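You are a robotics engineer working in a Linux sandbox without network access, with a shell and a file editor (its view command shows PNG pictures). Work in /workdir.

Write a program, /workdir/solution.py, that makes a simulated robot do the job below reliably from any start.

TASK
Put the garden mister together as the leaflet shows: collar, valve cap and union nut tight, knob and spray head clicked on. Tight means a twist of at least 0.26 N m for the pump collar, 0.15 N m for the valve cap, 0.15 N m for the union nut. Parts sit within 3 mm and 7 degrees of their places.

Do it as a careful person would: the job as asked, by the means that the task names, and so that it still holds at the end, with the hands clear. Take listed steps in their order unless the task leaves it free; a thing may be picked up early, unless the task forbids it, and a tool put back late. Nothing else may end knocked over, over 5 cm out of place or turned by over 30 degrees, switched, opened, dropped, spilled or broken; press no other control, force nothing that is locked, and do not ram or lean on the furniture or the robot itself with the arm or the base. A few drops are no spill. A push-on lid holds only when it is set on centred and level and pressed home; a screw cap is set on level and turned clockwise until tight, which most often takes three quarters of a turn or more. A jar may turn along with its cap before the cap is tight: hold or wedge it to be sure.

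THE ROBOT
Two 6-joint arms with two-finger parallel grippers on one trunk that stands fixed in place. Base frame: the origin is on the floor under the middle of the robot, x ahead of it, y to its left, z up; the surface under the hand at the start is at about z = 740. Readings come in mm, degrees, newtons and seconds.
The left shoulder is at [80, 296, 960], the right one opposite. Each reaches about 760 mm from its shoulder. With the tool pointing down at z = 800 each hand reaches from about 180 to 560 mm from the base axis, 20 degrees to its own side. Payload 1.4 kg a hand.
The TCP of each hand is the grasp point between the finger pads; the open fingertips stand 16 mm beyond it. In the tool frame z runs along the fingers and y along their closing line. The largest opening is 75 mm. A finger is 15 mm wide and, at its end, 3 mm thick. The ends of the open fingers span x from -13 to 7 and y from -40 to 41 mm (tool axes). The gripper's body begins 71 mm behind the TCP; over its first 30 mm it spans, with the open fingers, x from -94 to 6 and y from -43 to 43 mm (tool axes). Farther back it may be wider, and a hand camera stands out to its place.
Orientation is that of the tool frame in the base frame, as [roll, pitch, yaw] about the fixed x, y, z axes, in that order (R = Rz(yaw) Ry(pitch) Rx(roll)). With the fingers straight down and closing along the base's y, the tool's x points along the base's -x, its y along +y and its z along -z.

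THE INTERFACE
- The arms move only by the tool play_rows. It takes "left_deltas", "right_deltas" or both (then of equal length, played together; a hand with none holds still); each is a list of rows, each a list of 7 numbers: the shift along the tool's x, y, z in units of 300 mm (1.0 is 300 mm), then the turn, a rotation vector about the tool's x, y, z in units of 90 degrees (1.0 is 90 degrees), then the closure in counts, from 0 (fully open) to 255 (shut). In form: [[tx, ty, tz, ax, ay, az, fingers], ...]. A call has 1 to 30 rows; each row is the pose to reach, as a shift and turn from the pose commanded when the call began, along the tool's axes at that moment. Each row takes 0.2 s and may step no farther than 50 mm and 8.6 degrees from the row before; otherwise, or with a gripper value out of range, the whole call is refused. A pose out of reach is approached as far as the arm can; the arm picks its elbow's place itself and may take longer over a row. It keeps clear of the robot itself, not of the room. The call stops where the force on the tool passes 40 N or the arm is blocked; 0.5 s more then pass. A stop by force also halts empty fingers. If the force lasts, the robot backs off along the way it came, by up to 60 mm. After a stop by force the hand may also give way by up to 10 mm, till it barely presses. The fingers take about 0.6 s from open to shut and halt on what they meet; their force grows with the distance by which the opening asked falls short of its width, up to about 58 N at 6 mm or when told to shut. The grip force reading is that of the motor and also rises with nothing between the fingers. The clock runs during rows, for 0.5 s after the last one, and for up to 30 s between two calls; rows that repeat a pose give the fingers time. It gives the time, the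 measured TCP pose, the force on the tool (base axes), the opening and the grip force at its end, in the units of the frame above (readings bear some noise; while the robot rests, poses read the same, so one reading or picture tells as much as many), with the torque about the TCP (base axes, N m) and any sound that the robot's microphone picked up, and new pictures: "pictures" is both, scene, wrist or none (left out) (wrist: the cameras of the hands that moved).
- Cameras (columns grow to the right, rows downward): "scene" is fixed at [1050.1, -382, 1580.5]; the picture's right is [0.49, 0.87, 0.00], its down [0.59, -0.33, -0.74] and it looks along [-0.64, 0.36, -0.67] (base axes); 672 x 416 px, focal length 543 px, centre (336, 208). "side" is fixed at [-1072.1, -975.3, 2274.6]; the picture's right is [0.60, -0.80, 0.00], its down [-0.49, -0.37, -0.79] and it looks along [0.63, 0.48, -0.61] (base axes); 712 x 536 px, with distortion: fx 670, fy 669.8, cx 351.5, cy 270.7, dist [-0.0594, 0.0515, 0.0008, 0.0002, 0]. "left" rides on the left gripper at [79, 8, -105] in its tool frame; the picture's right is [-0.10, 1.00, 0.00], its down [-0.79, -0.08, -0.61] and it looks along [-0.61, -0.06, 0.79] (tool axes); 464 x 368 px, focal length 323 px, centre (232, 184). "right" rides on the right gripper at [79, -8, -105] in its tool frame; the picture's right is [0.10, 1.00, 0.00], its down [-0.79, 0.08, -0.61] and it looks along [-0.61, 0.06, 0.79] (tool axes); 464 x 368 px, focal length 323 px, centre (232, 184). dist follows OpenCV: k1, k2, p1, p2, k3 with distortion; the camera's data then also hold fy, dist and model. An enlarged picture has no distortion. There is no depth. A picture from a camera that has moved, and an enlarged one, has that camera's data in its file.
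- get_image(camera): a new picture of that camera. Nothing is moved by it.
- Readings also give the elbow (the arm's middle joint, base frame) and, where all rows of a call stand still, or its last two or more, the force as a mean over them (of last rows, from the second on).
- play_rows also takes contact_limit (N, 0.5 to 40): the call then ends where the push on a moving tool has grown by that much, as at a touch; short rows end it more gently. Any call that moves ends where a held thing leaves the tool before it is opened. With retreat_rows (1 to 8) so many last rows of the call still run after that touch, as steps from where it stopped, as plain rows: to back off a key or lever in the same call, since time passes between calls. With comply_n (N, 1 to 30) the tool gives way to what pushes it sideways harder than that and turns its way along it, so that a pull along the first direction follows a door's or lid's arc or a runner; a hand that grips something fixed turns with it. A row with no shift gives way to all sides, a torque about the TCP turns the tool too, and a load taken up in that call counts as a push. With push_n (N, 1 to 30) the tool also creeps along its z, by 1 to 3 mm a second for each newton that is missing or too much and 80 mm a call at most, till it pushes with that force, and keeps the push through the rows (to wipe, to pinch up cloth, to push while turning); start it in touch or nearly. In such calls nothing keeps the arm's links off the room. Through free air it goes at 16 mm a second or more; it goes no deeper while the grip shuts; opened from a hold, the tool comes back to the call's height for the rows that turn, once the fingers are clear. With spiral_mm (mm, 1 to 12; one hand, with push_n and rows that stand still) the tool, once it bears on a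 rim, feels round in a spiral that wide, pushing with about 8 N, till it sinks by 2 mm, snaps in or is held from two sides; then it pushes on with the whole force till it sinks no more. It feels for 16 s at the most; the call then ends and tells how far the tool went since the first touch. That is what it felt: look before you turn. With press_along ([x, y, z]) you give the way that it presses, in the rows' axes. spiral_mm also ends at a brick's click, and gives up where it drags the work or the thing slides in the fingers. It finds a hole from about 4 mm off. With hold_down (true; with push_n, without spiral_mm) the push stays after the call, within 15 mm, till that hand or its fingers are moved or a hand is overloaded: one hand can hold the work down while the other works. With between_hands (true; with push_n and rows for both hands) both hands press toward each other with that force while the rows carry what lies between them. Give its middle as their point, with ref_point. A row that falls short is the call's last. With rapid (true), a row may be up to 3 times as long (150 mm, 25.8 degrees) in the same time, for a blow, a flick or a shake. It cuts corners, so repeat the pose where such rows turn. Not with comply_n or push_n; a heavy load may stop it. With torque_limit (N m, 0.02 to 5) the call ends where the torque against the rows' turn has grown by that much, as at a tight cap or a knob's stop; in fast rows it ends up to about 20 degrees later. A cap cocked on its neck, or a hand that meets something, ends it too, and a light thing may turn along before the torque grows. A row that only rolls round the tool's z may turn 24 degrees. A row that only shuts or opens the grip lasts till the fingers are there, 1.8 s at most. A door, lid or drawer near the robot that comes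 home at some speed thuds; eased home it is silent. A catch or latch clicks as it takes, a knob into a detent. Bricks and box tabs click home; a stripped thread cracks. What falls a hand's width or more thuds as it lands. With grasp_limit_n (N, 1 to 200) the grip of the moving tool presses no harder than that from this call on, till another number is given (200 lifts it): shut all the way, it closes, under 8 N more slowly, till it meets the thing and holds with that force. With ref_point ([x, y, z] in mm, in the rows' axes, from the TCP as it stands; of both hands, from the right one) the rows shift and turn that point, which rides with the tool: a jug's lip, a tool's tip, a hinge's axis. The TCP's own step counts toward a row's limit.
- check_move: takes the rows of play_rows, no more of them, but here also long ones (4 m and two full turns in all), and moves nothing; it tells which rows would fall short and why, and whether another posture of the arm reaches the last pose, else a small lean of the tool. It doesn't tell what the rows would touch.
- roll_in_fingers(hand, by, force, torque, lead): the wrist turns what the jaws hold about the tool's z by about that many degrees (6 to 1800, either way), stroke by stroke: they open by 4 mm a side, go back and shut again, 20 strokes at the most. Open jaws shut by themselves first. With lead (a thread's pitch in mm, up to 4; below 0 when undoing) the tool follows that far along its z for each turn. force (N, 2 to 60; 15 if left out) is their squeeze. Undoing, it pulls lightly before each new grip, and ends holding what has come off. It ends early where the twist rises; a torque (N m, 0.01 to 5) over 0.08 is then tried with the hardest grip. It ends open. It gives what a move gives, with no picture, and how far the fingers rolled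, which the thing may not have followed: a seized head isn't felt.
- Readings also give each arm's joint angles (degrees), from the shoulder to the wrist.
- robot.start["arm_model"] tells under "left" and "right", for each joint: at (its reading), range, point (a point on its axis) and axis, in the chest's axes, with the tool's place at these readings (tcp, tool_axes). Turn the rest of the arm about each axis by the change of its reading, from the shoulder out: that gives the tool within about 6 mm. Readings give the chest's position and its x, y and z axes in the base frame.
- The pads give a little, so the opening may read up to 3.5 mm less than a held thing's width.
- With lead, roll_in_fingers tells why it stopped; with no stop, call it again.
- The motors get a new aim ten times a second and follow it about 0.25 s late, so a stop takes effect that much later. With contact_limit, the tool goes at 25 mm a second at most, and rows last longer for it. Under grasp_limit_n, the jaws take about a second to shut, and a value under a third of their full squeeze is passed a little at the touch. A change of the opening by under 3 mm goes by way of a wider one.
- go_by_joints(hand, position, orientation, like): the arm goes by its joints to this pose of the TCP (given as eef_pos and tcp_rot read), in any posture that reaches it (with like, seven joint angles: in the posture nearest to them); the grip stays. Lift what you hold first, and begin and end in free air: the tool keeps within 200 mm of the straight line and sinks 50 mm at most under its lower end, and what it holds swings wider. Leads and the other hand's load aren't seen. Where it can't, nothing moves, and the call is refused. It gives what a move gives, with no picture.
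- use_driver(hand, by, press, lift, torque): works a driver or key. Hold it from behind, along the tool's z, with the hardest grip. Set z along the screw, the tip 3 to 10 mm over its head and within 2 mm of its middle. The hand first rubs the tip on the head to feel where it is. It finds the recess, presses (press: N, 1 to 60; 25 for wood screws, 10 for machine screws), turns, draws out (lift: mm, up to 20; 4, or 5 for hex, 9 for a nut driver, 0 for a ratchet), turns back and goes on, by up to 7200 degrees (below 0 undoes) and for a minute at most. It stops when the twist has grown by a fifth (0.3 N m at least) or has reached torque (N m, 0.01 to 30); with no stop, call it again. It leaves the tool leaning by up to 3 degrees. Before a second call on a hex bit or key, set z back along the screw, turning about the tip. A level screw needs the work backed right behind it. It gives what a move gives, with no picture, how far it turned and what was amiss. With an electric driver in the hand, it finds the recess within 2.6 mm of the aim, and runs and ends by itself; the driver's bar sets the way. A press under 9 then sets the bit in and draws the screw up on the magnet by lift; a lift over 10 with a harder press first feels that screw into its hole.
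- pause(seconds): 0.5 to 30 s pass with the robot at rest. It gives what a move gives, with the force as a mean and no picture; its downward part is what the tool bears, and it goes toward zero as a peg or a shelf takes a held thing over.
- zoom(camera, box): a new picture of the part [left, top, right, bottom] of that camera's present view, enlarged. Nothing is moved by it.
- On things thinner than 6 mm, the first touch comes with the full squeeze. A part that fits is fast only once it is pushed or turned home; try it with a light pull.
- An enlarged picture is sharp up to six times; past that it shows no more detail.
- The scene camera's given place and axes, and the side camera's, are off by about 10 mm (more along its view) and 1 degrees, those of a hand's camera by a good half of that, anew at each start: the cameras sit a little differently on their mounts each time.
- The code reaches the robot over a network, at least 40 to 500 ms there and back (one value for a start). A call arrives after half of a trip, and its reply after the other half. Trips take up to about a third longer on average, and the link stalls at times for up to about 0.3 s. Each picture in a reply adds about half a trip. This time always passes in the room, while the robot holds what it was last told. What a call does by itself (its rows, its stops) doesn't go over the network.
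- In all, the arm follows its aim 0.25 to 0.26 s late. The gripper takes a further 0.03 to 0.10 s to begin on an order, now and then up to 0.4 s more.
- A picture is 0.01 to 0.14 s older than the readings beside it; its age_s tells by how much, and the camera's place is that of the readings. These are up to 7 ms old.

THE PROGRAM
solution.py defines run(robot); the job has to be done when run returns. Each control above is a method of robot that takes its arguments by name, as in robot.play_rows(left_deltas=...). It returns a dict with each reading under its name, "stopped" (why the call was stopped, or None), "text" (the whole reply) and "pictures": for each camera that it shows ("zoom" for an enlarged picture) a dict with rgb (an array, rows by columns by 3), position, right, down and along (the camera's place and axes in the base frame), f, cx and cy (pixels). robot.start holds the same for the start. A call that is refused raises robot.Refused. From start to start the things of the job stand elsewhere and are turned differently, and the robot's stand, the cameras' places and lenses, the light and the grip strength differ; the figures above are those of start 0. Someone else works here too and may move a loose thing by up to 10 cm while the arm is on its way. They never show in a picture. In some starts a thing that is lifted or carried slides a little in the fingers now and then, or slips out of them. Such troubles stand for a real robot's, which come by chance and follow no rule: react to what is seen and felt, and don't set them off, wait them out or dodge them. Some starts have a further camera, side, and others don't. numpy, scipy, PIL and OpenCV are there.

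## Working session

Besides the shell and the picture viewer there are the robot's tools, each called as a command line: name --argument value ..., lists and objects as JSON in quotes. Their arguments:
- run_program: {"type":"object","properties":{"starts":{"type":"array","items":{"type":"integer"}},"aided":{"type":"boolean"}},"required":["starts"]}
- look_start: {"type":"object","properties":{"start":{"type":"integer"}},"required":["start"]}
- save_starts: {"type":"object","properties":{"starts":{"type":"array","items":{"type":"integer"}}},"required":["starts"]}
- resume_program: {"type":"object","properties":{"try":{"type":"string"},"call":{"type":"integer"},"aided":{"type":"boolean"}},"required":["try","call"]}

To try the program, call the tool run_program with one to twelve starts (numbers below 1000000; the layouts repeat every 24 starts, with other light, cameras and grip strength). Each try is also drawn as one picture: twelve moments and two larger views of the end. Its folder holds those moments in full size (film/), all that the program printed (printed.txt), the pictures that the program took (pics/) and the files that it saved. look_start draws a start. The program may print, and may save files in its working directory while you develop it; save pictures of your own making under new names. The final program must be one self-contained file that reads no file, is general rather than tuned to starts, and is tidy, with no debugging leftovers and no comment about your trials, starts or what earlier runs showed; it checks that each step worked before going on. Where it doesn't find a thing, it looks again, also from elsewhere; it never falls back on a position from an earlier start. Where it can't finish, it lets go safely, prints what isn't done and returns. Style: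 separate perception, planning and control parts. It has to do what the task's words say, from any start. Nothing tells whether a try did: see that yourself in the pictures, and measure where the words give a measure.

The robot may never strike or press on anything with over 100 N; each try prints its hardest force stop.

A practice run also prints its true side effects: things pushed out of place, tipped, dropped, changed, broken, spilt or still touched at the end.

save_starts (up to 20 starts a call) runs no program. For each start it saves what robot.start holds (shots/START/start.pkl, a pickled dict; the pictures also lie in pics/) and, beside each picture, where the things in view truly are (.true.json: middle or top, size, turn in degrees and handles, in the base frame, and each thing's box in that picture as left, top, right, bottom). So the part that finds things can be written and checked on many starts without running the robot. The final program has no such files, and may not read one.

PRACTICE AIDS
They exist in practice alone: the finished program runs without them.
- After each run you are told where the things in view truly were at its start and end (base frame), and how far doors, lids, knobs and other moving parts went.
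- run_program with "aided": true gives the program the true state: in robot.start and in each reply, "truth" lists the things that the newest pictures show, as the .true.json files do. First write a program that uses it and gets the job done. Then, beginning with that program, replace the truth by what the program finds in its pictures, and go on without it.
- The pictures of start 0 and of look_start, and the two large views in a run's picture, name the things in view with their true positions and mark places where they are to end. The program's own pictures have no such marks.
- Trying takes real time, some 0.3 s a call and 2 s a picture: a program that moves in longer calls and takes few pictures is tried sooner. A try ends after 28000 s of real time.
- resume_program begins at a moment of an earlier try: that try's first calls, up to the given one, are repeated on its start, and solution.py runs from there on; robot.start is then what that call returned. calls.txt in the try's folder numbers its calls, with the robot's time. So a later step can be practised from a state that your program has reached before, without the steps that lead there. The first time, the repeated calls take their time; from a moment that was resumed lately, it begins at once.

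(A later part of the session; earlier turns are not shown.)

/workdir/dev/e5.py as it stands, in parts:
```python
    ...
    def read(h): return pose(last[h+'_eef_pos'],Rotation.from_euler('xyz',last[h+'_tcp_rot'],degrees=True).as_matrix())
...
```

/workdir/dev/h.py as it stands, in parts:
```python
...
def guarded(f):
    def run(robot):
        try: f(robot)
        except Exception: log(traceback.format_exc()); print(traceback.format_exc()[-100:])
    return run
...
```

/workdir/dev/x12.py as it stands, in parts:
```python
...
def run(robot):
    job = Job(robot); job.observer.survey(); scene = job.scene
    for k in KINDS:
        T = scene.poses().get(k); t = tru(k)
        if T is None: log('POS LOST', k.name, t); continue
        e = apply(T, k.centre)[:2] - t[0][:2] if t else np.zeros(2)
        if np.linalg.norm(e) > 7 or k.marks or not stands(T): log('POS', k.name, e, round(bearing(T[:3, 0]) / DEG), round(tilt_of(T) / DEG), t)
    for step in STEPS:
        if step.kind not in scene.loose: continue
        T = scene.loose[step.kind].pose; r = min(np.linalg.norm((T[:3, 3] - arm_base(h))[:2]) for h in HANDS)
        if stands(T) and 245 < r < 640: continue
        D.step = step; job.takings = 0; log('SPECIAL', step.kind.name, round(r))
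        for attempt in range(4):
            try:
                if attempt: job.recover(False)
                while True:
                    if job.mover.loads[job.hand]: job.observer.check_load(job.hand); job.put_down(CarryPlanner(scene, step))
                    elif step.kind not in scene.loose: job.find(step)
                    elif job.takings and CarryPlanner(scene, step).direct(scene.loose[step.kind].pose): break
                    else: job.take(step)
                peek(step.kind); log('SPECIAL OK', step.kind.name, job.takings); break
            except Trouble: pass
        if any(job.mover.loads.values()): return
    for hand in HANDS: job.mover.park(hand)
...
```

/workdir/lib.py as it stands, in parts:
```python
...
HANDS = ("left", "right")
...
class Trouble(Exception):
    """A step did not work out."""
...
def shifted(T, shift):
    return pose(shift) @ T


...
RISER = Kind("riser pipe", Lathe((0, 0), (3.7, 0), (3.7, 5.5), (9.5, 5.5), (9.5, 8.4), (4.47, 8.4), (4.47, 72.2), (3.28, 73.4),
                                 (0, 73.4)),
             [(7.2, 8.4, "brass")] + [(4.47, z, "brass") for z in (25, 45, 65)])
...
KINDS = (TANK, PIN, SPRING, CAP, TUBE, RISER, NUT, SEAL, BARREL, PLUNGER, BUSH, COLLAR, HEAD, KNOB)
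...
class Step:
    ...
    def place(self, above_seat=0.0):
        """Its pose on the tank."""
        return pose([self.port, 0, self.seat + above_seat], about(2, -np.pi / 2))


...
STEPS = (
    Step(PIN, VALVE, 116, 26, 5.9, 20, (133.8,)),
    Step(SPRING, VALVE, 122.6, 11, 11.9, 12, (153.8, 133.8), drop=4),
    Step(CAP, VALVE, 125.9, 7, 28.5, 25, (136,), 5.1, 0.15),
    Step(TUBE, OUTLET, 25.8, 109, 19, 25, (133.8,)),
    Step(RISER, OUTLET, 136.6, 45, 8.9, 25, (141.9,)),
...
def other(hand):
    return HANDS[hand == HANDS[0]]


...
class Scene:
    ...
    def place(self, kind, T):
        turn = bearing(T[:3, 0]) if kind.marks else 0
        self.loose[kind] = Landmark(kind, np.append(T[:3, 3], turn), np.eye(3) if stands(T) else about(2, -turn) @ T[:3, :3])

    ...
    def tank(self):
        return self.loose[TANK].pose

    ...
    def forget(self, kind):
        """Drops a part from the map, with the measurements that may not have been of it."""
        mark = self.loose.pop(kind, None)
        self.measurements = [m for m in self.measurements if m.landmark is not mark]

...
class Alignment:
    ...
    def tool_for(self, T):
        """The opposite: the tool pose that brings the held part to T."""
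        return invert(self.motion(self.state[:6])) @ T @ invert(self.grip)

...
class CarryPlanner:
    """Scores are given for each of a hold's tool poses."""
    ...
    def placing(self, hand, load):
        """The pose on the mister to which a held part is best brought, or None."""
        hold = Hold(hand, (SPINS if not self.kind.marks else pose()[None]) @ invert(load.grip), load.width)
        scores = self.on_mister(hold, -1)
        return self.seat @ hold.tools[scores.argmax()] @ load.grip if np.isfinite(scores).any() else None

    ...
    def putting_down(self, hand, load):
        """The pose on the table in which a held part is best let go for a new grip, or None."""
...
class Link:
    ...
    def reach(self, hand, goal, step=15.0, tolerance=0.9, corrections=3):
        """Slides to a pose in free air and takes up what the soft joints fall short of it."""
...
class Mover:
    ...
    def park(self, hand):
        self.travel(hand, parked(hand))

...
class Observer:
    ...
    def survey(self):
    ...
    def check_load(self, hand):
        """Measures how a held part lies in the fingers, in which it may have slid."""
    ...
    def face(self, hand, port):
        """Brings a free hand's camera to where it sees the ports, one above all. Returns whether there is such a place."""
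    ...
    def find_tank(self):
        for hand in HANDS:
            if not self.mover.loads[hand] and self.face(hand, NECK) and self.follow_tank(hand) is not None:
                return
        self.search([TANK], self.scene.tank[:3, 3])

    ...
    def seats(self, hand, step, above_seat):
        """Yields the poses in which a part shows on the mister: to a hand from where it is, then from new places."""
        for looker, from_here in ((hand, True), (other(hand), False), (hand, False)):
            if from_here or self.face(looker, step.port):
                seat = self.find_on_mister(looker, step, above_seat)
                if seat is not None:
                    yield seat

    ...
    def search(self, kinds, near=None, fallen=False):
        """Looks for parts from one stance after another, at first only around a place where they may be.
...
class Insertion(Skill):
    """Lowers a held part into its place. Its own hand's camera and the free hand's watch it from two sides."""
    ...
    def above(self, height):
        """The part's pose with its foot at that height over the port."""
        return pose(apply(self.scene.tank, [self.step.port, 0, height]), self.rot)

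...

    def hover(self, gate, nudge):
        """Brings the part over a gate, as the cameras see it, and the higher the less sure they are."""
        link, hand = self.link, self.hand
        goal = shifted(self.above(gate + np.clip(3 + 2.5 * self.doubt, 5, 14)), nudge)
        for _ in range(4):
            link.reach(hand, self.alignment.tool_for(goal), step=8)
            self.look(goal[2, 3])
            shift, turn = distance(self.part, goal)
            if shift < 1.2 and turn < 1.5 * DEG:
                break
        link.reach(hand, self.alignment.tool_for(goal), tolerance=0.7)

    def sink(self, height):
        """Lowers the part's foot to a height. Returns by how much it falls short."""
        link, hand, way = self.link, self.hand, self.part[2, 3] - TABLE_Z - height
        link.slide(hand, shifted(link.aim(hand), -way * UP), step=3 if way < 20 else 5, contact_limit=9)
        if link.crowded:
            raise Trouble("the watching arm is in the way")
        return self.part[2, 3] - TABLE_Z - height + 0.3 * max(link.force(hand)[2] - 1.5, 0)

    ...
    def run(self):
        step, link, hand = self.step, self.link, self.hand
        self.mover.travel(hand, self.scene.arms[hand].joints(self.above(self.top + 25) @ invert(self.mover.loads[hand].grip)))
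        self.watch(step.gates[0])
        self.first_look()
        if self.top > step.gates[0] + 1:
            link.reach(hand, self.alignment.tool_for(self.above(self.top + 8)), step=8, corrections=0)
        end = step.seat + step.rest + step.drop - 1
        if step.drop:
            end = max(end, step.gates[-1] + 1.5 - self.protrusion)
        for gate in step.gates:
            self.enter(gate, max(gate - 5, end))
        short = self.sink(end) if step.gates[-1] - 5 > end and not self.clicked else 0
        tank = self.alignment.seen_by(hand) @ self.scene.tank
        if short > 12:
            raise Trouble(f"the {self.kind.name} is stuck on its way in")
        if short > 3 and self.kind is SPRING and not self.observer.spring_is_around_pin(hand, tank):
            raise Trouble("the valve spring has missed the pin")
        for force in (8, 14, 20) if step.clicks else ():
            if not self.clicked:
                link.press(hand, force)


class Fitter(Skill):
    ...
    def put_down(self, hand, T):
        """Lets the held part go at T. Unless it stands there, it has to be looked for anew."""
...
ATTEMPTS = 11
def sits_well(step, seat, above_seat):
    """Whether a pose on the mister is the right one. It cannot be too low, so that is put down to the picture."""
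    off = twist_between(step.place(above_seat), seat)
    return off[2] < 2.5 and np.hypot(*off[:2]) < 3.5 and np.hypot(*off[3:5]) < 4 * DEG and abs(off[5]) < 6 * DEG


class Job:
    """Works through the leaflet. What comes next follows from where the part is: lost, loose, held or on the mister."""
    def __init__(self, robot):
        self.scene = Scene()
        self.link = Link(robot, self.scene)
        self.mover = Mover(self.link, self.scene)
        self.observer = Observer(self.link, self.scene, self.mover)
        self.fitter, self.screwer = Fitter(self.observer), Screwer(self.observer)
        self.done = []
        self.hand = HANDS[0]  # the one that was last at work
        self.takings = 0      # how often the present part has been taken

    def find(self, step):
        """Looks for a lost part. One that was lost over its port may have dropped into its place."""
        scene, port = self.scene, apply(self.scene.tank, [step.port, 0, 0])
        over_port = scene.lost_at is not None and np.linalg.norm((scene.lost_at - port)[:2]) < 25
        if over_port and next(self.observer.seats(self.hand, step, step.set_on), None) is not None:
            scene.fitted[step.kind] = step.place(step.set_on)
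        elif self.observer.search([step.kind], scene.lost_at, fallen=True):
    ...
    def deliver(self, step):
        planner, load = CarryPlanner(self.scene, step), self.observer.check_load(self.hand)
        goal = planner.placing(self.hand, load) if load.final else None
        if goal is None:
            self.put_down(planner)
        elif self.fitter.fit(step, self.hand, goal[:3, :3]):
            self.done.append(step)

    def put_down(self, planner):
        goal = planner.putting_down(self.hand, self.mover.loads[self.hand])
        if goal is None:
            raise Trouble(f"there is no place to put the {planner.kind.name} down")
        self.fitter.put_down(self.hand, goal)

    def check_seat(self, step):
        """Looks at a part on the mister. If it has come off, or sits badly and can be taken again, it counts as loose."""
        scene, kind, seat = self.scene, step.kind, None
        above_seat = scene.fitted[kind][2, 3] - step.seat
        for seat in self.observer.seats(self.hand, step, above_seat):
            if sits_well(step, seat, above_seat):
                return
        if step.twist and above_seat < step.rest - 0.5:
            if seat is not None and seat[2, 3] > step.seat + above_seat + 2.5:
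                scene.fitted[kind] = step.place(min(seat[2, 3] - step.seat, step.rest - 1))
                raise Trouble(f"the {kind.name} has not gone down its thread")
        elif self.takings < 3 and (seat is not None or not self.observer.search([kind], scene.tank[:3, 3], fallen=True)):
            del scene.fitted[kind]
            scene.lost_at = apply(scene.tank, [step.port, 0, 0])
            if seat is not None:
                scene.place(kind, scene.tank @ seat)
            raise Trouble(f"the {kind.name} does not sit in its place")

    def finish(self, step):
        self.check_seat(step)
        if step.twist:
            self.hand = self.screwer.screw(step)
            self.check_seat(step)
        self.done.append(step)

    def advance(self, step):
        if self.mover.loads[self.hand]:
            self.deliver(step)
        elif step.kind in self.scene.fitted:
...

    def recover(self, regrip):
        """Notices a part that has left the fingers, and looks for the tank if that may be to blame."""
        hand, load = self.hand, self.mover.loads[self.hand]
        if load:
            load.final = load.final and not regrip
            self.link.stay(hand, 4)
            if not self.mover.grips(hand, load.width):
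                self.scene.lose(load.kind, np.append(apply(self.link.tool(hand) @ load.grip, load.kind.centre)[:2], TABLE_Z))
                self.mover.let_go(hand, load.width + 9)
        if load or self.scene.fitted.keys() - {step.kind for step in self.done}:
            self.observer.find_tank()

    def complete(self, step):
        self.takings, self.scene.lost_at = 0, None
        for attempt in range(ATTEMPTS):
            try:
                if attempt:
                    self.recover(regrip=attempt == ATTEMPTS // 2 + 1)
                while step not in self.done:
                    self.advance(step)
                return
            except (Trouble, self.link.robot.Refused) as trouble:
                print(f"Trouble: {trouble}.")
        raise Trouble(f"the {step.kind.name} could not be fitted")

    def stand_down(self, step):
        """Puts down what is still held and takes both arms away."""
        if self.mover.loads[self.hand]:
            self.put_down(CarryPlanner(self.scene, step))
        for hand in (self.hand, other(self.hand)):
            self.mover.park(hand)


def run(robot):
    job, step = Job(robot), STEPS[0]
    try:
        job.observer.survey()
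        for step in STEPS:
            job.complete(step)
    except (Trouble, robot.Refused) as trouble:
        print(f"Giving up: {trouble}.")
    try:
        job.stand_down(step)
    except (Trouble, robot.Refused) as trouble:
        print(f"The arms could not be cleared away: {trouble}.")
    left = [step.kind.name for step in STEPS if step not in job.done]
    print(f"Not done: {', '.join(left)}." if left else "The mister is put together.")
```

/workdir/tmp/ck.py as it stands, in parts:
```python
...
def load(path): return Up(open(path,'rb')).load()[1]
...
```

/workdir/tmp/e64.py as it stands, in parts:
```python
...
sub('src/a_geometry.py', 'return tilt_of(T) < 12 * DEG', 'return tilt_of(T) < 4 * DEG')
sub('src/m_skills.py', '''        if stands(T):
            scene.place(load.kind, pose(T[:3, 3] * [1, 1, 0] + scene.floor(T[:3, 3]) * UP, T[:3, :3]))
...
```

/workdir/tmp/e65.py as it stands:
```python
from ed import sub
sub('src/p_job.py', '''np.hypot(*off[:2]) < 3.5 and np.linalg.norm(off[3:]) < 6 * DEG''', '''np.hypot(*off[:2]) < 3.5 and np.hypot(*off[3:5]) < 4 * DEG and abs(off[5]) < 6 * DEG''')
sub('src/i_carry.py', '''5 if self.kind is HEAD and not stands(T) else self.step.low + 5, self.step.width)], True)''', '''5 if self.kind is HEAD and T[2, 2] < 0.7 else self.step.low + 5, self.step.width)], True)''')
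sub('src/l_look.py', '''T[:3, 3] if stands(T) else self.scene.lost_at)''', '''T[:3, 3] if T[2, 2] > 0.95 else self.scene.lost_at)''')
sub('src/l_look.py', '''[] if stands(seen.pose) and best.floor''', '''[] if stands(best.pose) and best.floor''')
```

View /workdir/tmp/v.png

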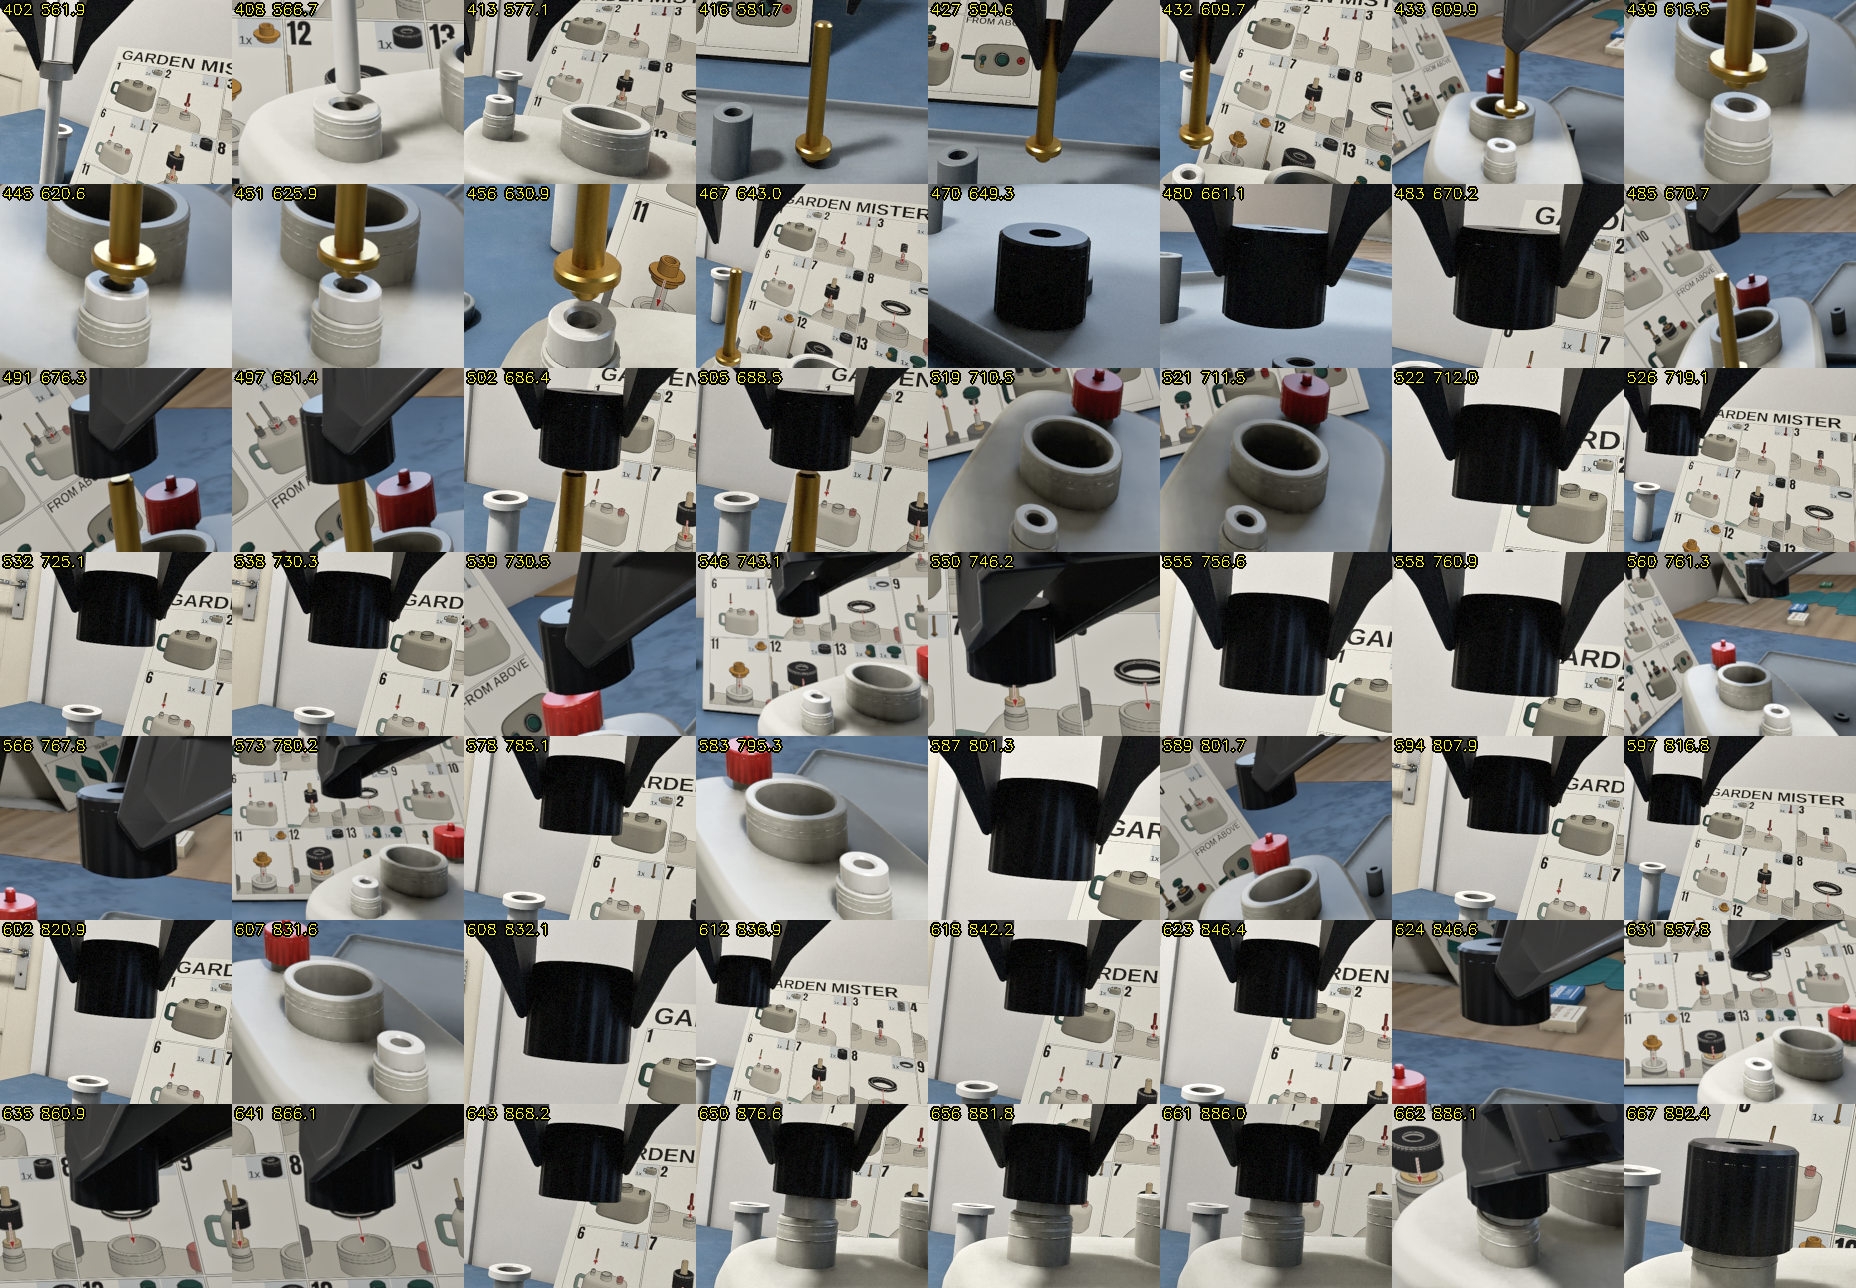

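View /workdir/tmp/v2.png

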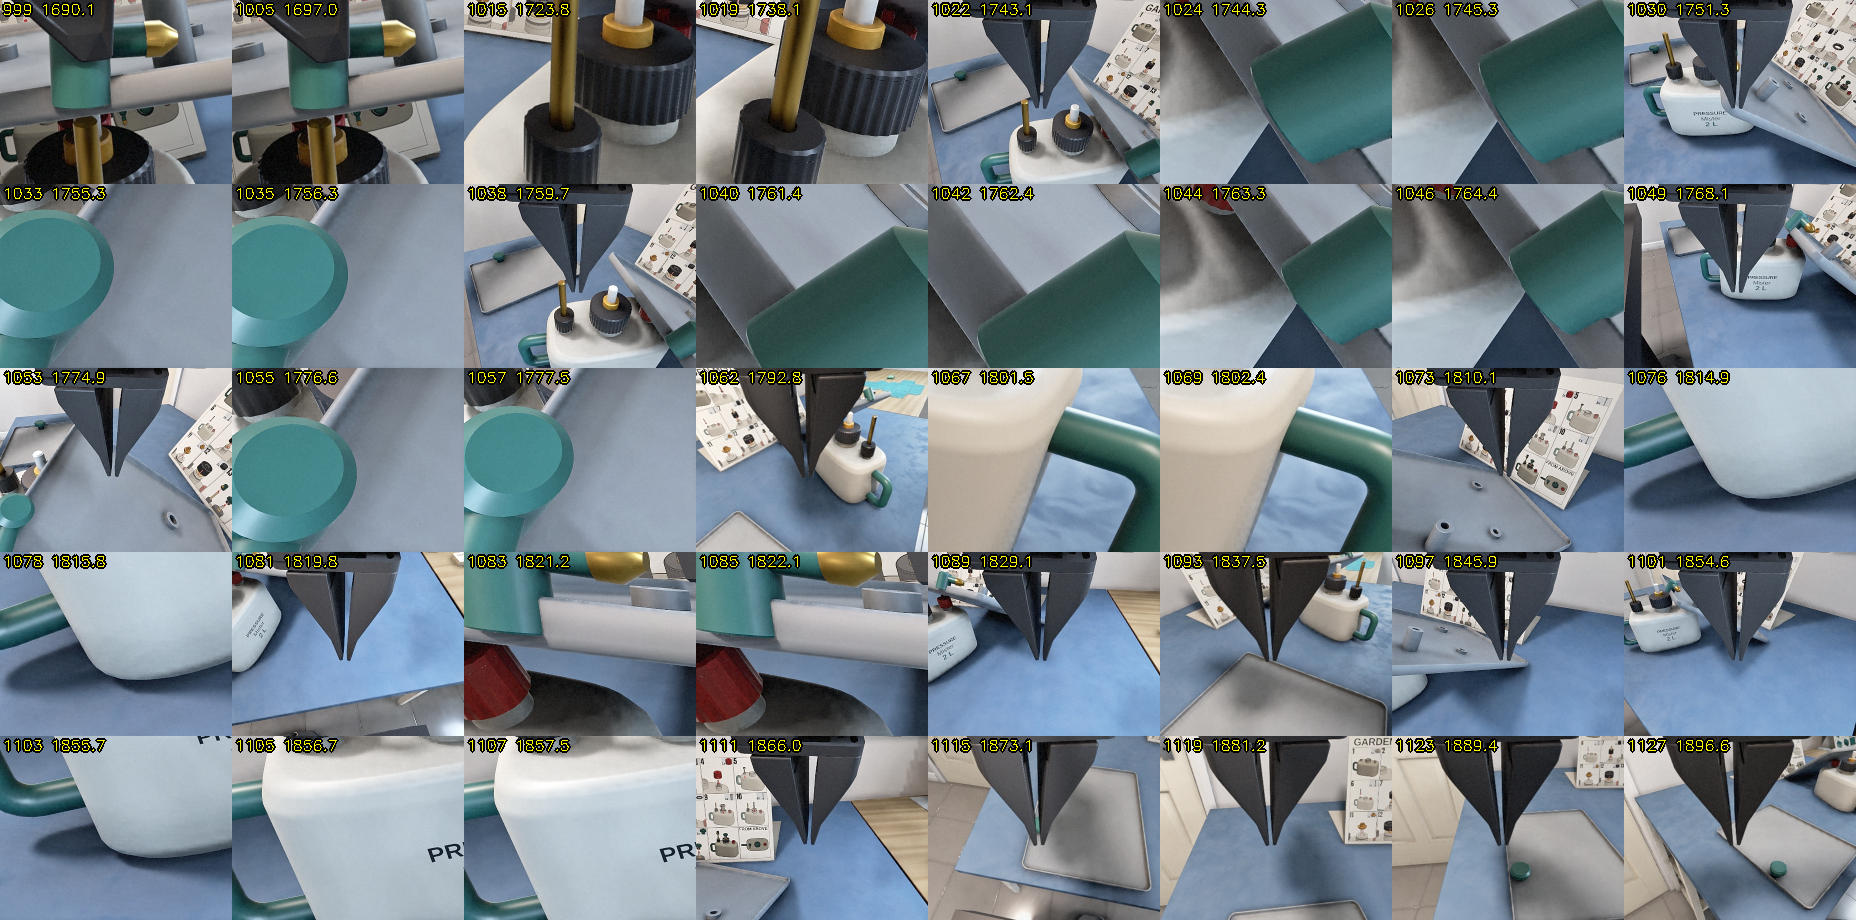

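```bash
cd /workdir; sed -n 500,520p runs/046_start60/calls.txt; grep -n "def plan_route" -A42 src/g_room.py; grep -n "^STEPS" -A22 src/b_parts.py; grep -n "class Step" -A36 src/b_parts.py; grep -n "TRAY_SIZE\b.*=\|^TRAY_RIM" src/*.py; grep -n "def putting_down" -A32 src/i_carry.py
```

```text
500 685.3 s play_rows
501 686.3 s play_rows
502 686.4 s zoom
503 686.5 s zoom
504 688.4 s play_rows
505 688.5 s zoom
506 688.6 s zoom
507 690.6 s play_rows
508 691.6 s play_rows
509 692.6 s play_rows
510 693.5 s play_rows
511 695.0 s play_rows
512 697.5 s play_rows
513 699.5 s play_rows
514 701.4 s play_rows
515 702.1 s play_rows
516 704.1 s play_rows
517 705.5 s play_rows
518 710.4 s play_rows
519 710.5 s zoom
520 710.9 s zoom
112:def plan_route(room, solids, start, goal, loaded):
113-    """Stops on a way by the joints. The gap it keeps grows with the distance from either end.
114-
115-    A load is carried over the table and no higher than need be.
116-    """
117-    arm = room.arms[solids.hand]
118-    ends, end_gaps = arm.tool(np.array([start, goal]))[:, :3, 3], room.clearance(solids, [start, goal])
119-
120-    def free(stops):
121-        for a, b in zip(stops[:-1], stops[1:]):
122-            joints = np.linspace(a, b, int(abs(b - a).max() / (1.5 * DEG)) + 2)
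123-            away = np.linalg.norm(arm.tool(joints)[:, None, :3, 3] - ends, axis=-1)
124-            needed = np.minimum((np.minimum(end_gaps, 8) + 0.15 * away).min(1), 18) - 1.5
125-            if any((room.clearance(solids, joints[k::4]) < needed[k::4]).any() for k in range(min(4, len(joints)))):
126-                return False
127-        return True
128-
129-    def raised(q, fraction):
130-        return q + fraction * (inverse(solids.hand, stance(solids.hand, 0, 300, 1090)) - q) * [0, 1, 1, 1, 1, 0]
131-
132-    def lifted(q, height):
133-        T = shifted(arm.tool(q), height * UP)
134-        return [arm.joints(T)] if height and arm.slack(T, stretch=True) > 0 else []
135-
136-    def detour(stops):
137-        joints = np.concatenate([np.linspace(a, b, 10) for a, b in zip([start, *stops], [*stops, goal])])
138-        points = arm.tool(joints)[:, :3, 3]
139-        return (np.linalg.norm(np.diff(joints, axis=0), axis=1).sum() / DEG + points[:, 2].max()
140-                + 5 * np.maximum(room.scene.overhang(points) + 20, 0).max())
141-
142-    rng, climb = np.random.default_rng(0), ends[1, 2] - ends[0, 2]
143-    routes = [[]] + [lifted(start, max(climb, 0) + a) + lifted(goal, max(-climb, 0) + b)
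144-                     for a, b in ((0, 0), (40, 0), (0, 40), (40, 40), (90, 90))]
145-    routes += [[raised(start, a), raised(goal, b)] for a, b in sorted(
146-        ((a, b) for a in (0, 0.2, 0.4, 0.7, 1) for b in (0, 0.2, 0.4, 0.7, 1) if a + b), key=sum)]
147-    routes += [[np.clip(raised(q, rng.random()) + rng.normal(0, 12 * DEG, 6), JOINT_LOW + 0.1, JOINT_HIGH - 0.1)
148-                for q in (start, goal)] for _ in range(80)]
149-    if loaded:
150-        routes += [[np.clip(raised(start + t * (goal - start), 0.4 * rng.random()) + rng.normal(0, 9 * DEG, 6), JOINT_LOW + 0.1,
151-                            JOINT_HIGH - 0.1) for t in (0.2, 0.8)] for _ in range(120)]
152-        routes.sort(key=detour)
153-    for stops in routes:
154-        if free([start, *stops, goal]):
291:STEPS = (
292-    Step(PIN, VALVE, 116, 26, 5.9, 20, (133.8,)),
293-    Step(SPRING, VALVE, 122.6, 11, 11.9, 12, (153.8, 133.8), drop=4),
294-    Step(CAP, VALVE, 125.9, 7, 28.5, 25, (136,), 5.1, 0.15),
295-    Step(TUBE, OUTLET, 25.8, 109, 19, 25, (133.8,)),
296-    Step(RISER, OUTLET, 136.6, 45, 8.9, 25, (141.9,)),
297-    Step(NUT, OUTLET, 125.9, 9, 28.5, 25, (210, 135), 5.1, 0.15),
298-    Step(SEAL, NECK, 138.4, 4, 7, 12, (142,), wall=22),
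299-    Step(BARREL, NECK, 55.4, 91, 50, 25, (147.2,)),
300-    Step(PLUNGER, NECK, 59.5, 108, 12, 25, (154.8,)),
301-    Step(BUSH, NECK, 147.6, 14, 22, 20, (194.5, 154.6)),
302-    Step(COLLAR, NECK, 131.3, 11, 58.5, 30, (154.8,), 7.8, 0.26),
303-    Step(HEAD, OUTLET, 196.3, 12, 22, 40, (210,), 6),
304-    Step(KNOB, NECK, 178, 18, 40, 40, (194.5,), 5),
305-)
306-
307-
256:class Step:
257-    """A line of the leaflet. Heights of a part are those of its foot above the table."""
258-
259-    kind: Kind
260-    port: float        # where along the tank it goes
261-    seat: float        # its height when home
262-    low: float         # how near its foot the fingers reach
263-    width: float       # its width there
264-    squeeze: float     # N
265-    gates: tuple       # the heights at which it has to find its way into or over something
266-    rest: float = 0    # how far above its seat it comes to rest before it is screwed or clicked on
267-    twist: float = 0   # N m at which it counts as tight, if it is screwed on
268-    drop: float = 0    # how far it is left to slide down by itself
269-    wall: float = 0    # the radius of its wall, if it is so soft that it has to be taken by that
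270-
271-    @property
272-    def pitch(self):
273-        """How far a screwed part sinks per radian."""
274-        return self.rest / THREAD_TURN
275-
276-    @property
277-    def clicks(self):
278-        return self.rest > 0 and not self.twist
279-
280-    @property
281-    def set_on(self):
282-        """How far above its seat it is let go."""
283-        return self.rest if self.twist else 0
284-
285-    def place(self, above_seat=0.0):
286-        """Its pose on the tank."""
287-        return pose([self.port, 0, self.seat + above_seat], about(2, -np.pi / 2))
288-
289-
290-THREAD_TURN = 915 * DEG  # from resting on the thread to tight
291-STEPS = (
292-    Step(PIN, VALVE, 116, 26, 5.9, 20, (133.8,)),
src/e_detect.py:141:TRAY_SIZE, TRAY_RIM_Z = np.array([330.0, 260.0]), 753.0
src/e_detect.py:142:TRAY_RIM = [(Block(box(np.array([-length, length]) / 2, (width / 2 - 6, width / 2), (0, TRAY_RIM_Z - TABLE_Z))),
220:    def putting_down(self, hand, load):
221-        """The pose on the table in which a held part is best let go for a new grip, or None."""
222-        best_total, best, dead_end = -np.inf, None, -50
223-        for spots in self.spots(hand):
224-            for score, release, rest in sorted(self.settings(hand, load, spots), key=lambda setting: -setting[0])[:24]:
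225-                if score - 1.5 > best_total:
226-                    onward = self.direct(rest) or best_total < dead_end and self.anyhow(rest)
227-                    total = score + (onward.score + (0 if onward.final else dead_end) if onward else 2 * dead_end)
228-                    best_total, best = (total, release) if total > best_total else (best_total, best)
229-            if best_total > dead_end:
230-                break
231-        return best
232-
233-
234-def plan_taking(scene, step, choosy):
235-    """A taking or raking for a loose part, or None. If choosy, a part is rather put down once than carried awkwardly."""
236-    planner, T = CarryPlanner(scene, step), scene.loose[step.kind].pose
237-    direct = planner.direct(T)
238-    if direct and (direct.score > -4.5 or not choosy or not step.kind.surely_settles(0)):
239-        return direct
240-    relay = planner.anyhow(T)
241-    return relay if relay and (not direct or relay.score > direct.score + 2.5) else direct or planner.raking(T)
242-
243-
```

```bash
cd /workdir; cp -r src tmp/src_046; cp solution.py tmp/solution_046.py; python3 - <<'E'
def sub(f,old,new):
    p='/workdir/src/'+f; s=open(p).read(); assert s.count(old)==1,(f,old,s.count(old)); open(p,'w').write(s.replace(old,new))
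sub('m_skills.py','''    def hover(self, gate, nudge):
        """Brings the part over a gate, as the cameras see it, and the higher the less sure they are."""
        link, hand = self.link, self.hand
        goal = shifted(self.above(gate + np.clip(3 + 2.5 * self.doubt, 5, 14)), nudge)
        for _ in range(4):
            link.reach(hand, self.alignment.tool_for(goal), step=8)
''','''    def make_room(self):
        """Takes the watching arm away if the last move was cut short by it. Returns whether that was so."""
        if not self.link.crowded or len(self.lookers) < 2:
            return False
        self.mover.park(self.lookers.pop())
        return True

    def bring(self, goal, **options):
        try:
            self.link.reach(self.hand, self.alignment.tool_for(goal), **options)
        except Trouble:
            if not self.make_room():
                raise
            self.bring(goal, **options)

    def hover(self, gate, nudge):
        """Brings the part over a gate, as the cameras see it, and the higher the less sure they are."""
        goal = shifted(self.above(gate + np.clip(3 + 2.5 * self.doubt, 5, 14)), nudge)
        for _ in range(4):
            self.bring(goal, step=8)
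''')
sub('m_skills.py','''        link.reach(hand, self.alignment.tool_for(goal), tolerance=0.7)
''','''        self.bring(goal, tolerance=0.7)
''')
sub('m_skills.py','''        if link.crowded:
            raise Trouble("the watching arm is in the way")
''','''        if self.make_room():
            return self.sink(height)
        if link.crowded:
            raise Trouble("the other arm is in the way")
''')
sub('m_skills.py','''            link.reach(hand, self.alignment.tool_for(self.above(self.top + 8)), step=8, corrections=0)
''','''            self.bring(self.above(self.top + 8), step=8, corrections=0)
''')
sub('l_look.py','''            if from_here or self.face(looker, step.port):
''','''            if not self.mover.loads[looker] and (from_here or self.face(looker, step.port)):
''')
sub('p_job.py','''        self.done = []
        self.hand = HANDS[0]  # the one that was last at work
        self.takings = 0      # how often the present part has been taken
''','''        self.done = []
        self.unseen = set()                      # kinds that were set on the mister but do not show there
        self.attempts = dict.fromkeys(KINDS, 0)
        self.hand = HANDS[0]                     # the one that was last at work
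        self.takings = 0                         # how often the present part has been taken

    @property
    def next_step(self):
        return next((step for step in STEPS if step not in self.done), None)
''')
sub('p_job.py','''        above_seat = scene.fitted[kind][2, 3] - step.seat
        for seat in self.observer.seats(self.hand, step, above_seat):
            if sits_well(step, seat, above_seat):
                return
''','''        above_seat = scene.fitted[kind][2, 3] - step.seat
        self.unseen.discard(kind)
        for seat in self.observer.seats(self.hand, step, above_seat):
            if sits_well(step, seat, above_seat):
                return
''')
sub('p_job.py','''            raise Trouble(f"the {kind.name} does not sit in its place")
''','''            raise Trouble(f"the {kind.name} does not sit in its place")
        self.unseen.add(kind)

    def check_below(self, step):
        """The part under one that was lifted off again may have come along. If it turns up elsewhere, its step is open again."""
        scene, below = self.scene, [earlier for earlier in self.done if earlier.port == step.port][-1:]
        for earlier in below:
            if (not earlier.twist and next(self.observer.seats(other(self.hand), earlier, 0), None) is None
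                    and not self.observer.search([earlier.kind], scene.tank[:3, 3], fallen=True)):
                del scene.fitted[earlier.kind]
                self.done.remove(earlier)
''')
sub('p_job.py','''    def recover(self, regrip):
        """Notices a part that has left the fingers, and looks for the tank if that may be to blame."""
''','''    def recover(self, step, regrip):
        """Notices a part that has left the fingers, and looks at the mister if that may have suffered or be to blame."""
''')
sub('p_job.py','''            self.observer.find_tank()

    def complete(self, step):
        self.takings, self.scene.lost_at = 0, None
        for attempt in range(ATTEMPTS):
            try:
                if attempt:
                    self.recover(regrip=attempt == ATTEMPTS // 2 + 1)
                while step not in self.done:
                    self.advance(step)
                return
''','''            self.observer.find_tank()
        if load and step is self.next_step:
            self.check_below(step)

    def complete(self, step):
        """Works at a step till it is done or an earlier one has to be done again."""
        self.takings, self.scene.lost_at, troubled = 0, None, False
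        while (attempt := self.attempts[step.kind]) < ATTEMPTS:
            self.attempts[step.kind] += 1
            try:
                if troubled:
                    self.recover(step, regrip=attempt == ATTEMPTS // 2 + 1)
                while step is self.next_step:
                    self.advance(step)
                return self.empty_hand(step)
''')
sub('p_job.py','''                print(f"Trouble: {trouble}.")
''','''                print(f"Trouble: {trouble}.")
                troubled = True
''')
sub('p_job.py','''    def stand_down(self, step):
        """Puts down what is still held and takes both arms away."""
        if self.mover.loads[self.hand]:
            self.put_down(CarryPlanner(self.scene, step))
        for hand''','''    def empty_hand(self, step):
        if self.mover.loads[self.hand]:
            self.put_down(CarryPlanner(self.scene, step))

    def stand_down(self):
        """Puts down what is still held and takes both arms away."""
        for step in STEPS:
            if step.kind in [load.kind for load in self.mover.loads.values() if load]:
                self.empty_hand(step)
        for hand''')
sub('p_job.py','''    job, step = Job(robot), STEPS[0]
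    try:
        job.observer.survey()
        for step in STEPS:
            job.complete(step)
''','''    job = Job(robot)
    try:
        job.observer.survey()
        while job.next_step:
            job.complete(job.next_step)
''')
sub('p_job.py','job.stand_down(step)','job.stand_down()')
sub('p_job.py','''    print(f"Not done: {', '.join(left)}." if left else "The mister is put together.")''','''    unseen = [step.kind.name for step in job.done if step.kind in job.unseen]
    if unseen:
        print(f"Set on, but not seen to sit in place: {', '.join(unseen)}.")
    if left:
        print(f"Not done: {', '.join(left)}.")
    elif not unseen:
        print("The mister is put together.")''')
# simpler: the step whose part is held
sub('p_job.py','''    def put_down(self, planner):
        goal = planner.putting_down(self.hand, self.mover.loads[self.hand])
        if goal is None:
            raise Trouble(f"there is no place to put the {planner.kind.name} down")
        self.fitter.put_down(self.hand, goal)
''','''    def put_down(self):
        """Puts down what is held, if anything."""
        if load := self.mover.loads[self.hand]:
            step = next(step for step in STEPS if step.kind is load.kind)
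            goal = CarryPlanner(self.scene, step).putting_down(self.hand, load)
            if goal is None:
                raise Trouble(f"there is no place to put the {load.kind.name} down")
            self.fitter.put_down(self.hand, goal)
''')
sub('p_job.py','''        planner, load = CarryPlanner(self.scene, step), self.observer.check_load(self.hand)
        goal = planner.placing(self.hand, load) if load.final else None
        if goal is None:
            self.put_down(planner)
''','''        load = self.observer.check_load(self.hand)
        goal = CarryPlanner(self.scene, step).placing(self.hand, load) if load.final else None
        if goal is None:
            self.put_down()
''')
sub('p_job.py','return self.empty_hand(step)','return self.put_down()')
sub('p_job.py','''    def empty_hand(self, step):
        if self.mover.loads[self.hand]:
            self.put_down(CarryPlanner(self.scene, step))

''','')
sub('p_job.py','''        for step in STEPS:
            if step.kind in [load.kind for load in self.mover.loads.values() if load]:
                self.empty_hand(step)
''','''        self.put_down()
''')
sub('p_job.py','''        scene, below = self.scene, [earlier for earlier in self.done if earlier.port == step.port][-1:]
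        for earlier in below:
            if (not earlier.twist and next(self.observer.seats(other(self.hand), earlier, 0), None) is None
                    and not self.observer.search([earlier.kind], scene.tank[:3, 3], fallen=True)):
                del scene.fitted[earlier.kind]
                self.done.remove(earlier)
''','''        below = next((earlier for earlier in self.done[::-1] if earlier.port == step.port), None)
        if (below and not below.twist and next(self.observer.seats(other(self.hand), below, 0), None) is None
                and not self.observer.search([below.kind], self.scene.tank[:3, 3], fallen=True)):
            print(f"The {below.kind.name} has come off again.")
            del self.scene.fitted[below.kind]
            self.done.remove(below)
''')
E
cat > dev/x20.py <<'E'
def run(robot):
    job = Job(robot); job.observer.survey(); S = job.scene
    far = S.tank[0, 3] > 575
    job.done += list(STEPS[:3])
    fired = []
    if not far:
        job.complete(STEPS[3])
        job.done.append(STEPS[4]); S.fitted[RISER] = STEPS[4].place(); S.forget(RISER); S.loose.pop(RISER, None)
        old = Insertion.first_look
        def first(s):
            if not fired: fired.append(1); raise Trouble('forced')
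            old(s)
        Insertion.first_look = first
    class Stop(Exception): pass
    def screw(step): raise Stop
    job.screwer.screw = screw
    try:
        while job.next_step: job.complete(job.next_step)
    except Stop: pass
    job.stand_down()
run = guarded(run)
E
grep -n "def forget" -A6 src/f_scene.py; grep -n "eq=False\|@dataclass" src/b_parts.py; sed -n 15,175p src/p_job.py; ./build.sh dev/h.py dev/x20.py; awk 'length>130' lib.py
```

```text
91:    def forget(self, kind):
92-        """Drops a part from the map, with the measurements that may not have been of it."""
93-        mark = self.loose.pop(kind, None)
94-        self.measurements = [m for m in self.measurements if m.landmark is not mark]
95-
96-    def note(self, kind, sighting):
97-        """Keeps the sighting of a part that stands on the table."""
104:@dataclass
139:@dataclass(eq=False)
255:@dataclass(eq=False)

class Job:
    """Works through the leaflet. What comes next follows from where the part is: lost, loose, held or on the mister."""

    def __init__(self, robot):
        self.scene = Scene()
        self.link = Link(robot, self.scene)
        self.mover = Mover(self.link, self.scene)
        self.observer = Observer(self.link, self.scene, self.mover)
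        self.fitter, self.screwer = Fitter(self.observer), Screwer(self.observer)
        self.done = []
        self.unseen = set()                      # kinds that were set on the mister but do not show there
        self.attempts = dict.fromkeys(KINDS, 0)
        self.hand = HANDS[0]                     # the one that was last at work
        self.takings = 0                         # how often the present part has been taken

    @property
    def next_step(self):
        return next((step for step in STEPS if step not in self.done), None)

    def find(self, step):
        """Looks for a lost part. One that was lost over its port may have dropped into its place."""
        scene, port = self.scene, apply(self.scene.tank, [step.port, 0, 0])
        over_port = scene.lost_at is not None and np.linalg.norm((scene.lost_at - port)[:2]) < 25
        if over_port and next(self.observer.seats(self.hand, step, step.set_on), None) is not None:
            scene.fitted[step.kind] = step.place(step.set_on)
        elif self.observer.search([step.kind], scene.lost_at, fallen=True):
            raise Trouble(f"the {step.kind.name} is nowhere to be seen")

    def take(self, step):
        plan = plan_taking(self.scene, step, choosy=not self.takings)
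        if not plan or self.takings > 8:
            raise Trouble(f"there is no way to bring the {step.kind.name} to the mister")
        self.hand = plan.hand
        if isinstance(plan, Raking):
            self.fitter.rake(step.kind, plan)
        else:
            self.fitter.pick(step, plan)
        self.takings += 1

    def deliver(self, step):
        load = self.observer.check_load(self.hand)
        goal = CarryPlanner(self.scene, step).placing(self.hand, load) if load.final else None
        if goal is None:
            self.put_down()
        elif self.fitter.fit(step, self.hand, goal[:3, :3]):
            self.done.append(step)

    def put_down(self):
        """Puts down what is held, if anything."""
        if load := self.mover.loads[self.hand]:
            step = next(step for step in STEPS if step.kind is load.kind)
            goal = CarryPlanner(self.scene, step).putting_down(self.hand, load)
            if goal is None:
                raise Trouble(f"there is no place to put the {load.kind.name} down")
            self.fitter.put_down(self.hand, goal)

    def check_seat(self, step):
        """Looks at a part on the mister. If it has come off, or sits badly and can be taken again, it counts as loose."""
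        scene, kind, seat = self.scene, step.kind, None
        above_seat = scene.fitted[kind][2, 3] - step.seat
        self.unseen.discard(kind)
        for seat in self.observer.seats(self.hand, step, above_seat):
            if sits_well(step, seat, above_seat):
                return
        if step.twist and above_seat < step.rest - 0.5:
            if seat is not None and seat[2, 3] > step.seat + above_seat + 2.5:
                scene.fitted[kind] = step.place(min(seat[2, 3] - step.seat, step.rest - 1))
                raise Trouble(f"the {kind.name} has not gone down its thread")
        elif self.takings < 3 and (seat is not None or not self.observer.search([kind], scene.tank[:3, 3], fallen=True)):
            del scene.fitted[kind]
            scene.lost_at = apply(scene.tank, [step.port, 0, 0])
            if seat is not None:
                scene.place(kind, scene.tank @ seat)
            raise Trouble(f"the {kind.name} does not sit in its place")
        self.unseen.add(kind)

    def check_below(self, step):
        """The part under one that was lifted off again may have come along. If it turns up elsewhere, its step is open again."""
        below = next((earlier for earlier in self.done[::-1] if earlier.port == step.port), None)
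        if (below and not below.twist and next(self.observer.seats(other(self.hand), below, 0), None) is None
                and not self.observer.search([below.kind], self.scene.tank[:3, 3], fallen=True)):
            print(f"The {below.kind.name} has come off again.")
            del self.scene.fitted[below.kind]
            self.done.remove(below)

    def finish(self, step):
        self.check_seat(step)
        if step.twist:
            self.hand = self.screwer.screw(step)
            self.check_seat(step)
        self.done.append(step)

    def advance(self, step):
        if self.mover.loads[self.hand]:
            self.deliver(step)
        elif step.kind in self.scene.fitted:
            self.finish(step)
        elif step.kind in self.scene.loose:
            self.take(step)
        else:
            self.find(step)

    def recover(self, step, regrip):
        """Notices a part that has left the fingers, and looks at the mister if that may have suffered or be to blame."""
        hand, load = self.hand, self.mover.loads[self.hand]
        if load:
            load.final = load.final and not regrip
            self.link.stay(hand, 4)
            if not self.mover.grips(hand, load.width):
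                self.scene.lose(load.kind, np.append(apply(self.link.tool(hand) @ load.grip, load.kind.centre)[:2], TABLE_Z))
                self.mover.let_go(hand, load.width + 9)
        if load or self.scene.fitted.keys() - {step.kind for step in self.done}:
            self.observer.find_tank()
        if load and step is self.next_step:
            self.check_below(step)

    def complete(self, step):
        """Works at a step till it is done or an earlier one has to be done again."""
        self.takings, self.scene.lost_at, troubled = 0, None, False
        while (attempt := self.attempts[step.kind]) < ATTEMPTS:
            self.attempts[step.kind] += 1
            try:
                if troubled:
                    self.recover(step, regrip=attempt == ATTEMPTS // 2 + 1)
                while step is self.next_step:
                    self.advance(step)
                return self.put_down()
            except (Trouble, self.link.robot.Refused) as trouble:
                print(f"Trouble: {trouble}.")
                troubled = True
        raise Trouble(f"the {step.kind.name} could not be fitted")

    def stand_down(self):
        """Puts down what is still held and takes both arms away."""
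        self.put_down()
        for hand in (self.hand, other(self.hand)):
            self.mover.park(hand)


def run(robot):
    job = Job(robot)
    try:
        job.observer.survey()
        while job.next_step:
            job.complete(job.next_step)
    except (Trouble, robot.Refused) as trouble:
        print(f"Giving up: {trouble}.")
    try:
        job.stand_down()
    except (Trouble, robot.Refused) as trouble:
        print(f"The arms could not be cleared away: {trouble}.")
    left = [step.kind.name for step in STEPS if step not in job.done]
    unseen = [step.kind.name for step in job.done if step.kind in job.unseen]
    if unseen:
        print(f"Set on, but not seen to sit in place: {', '.join(unseen)}.")
    if left:
        print(f"Not done: {', '.join(left)}.")
    elif not unseen:
        print("The mister is put together.")
```

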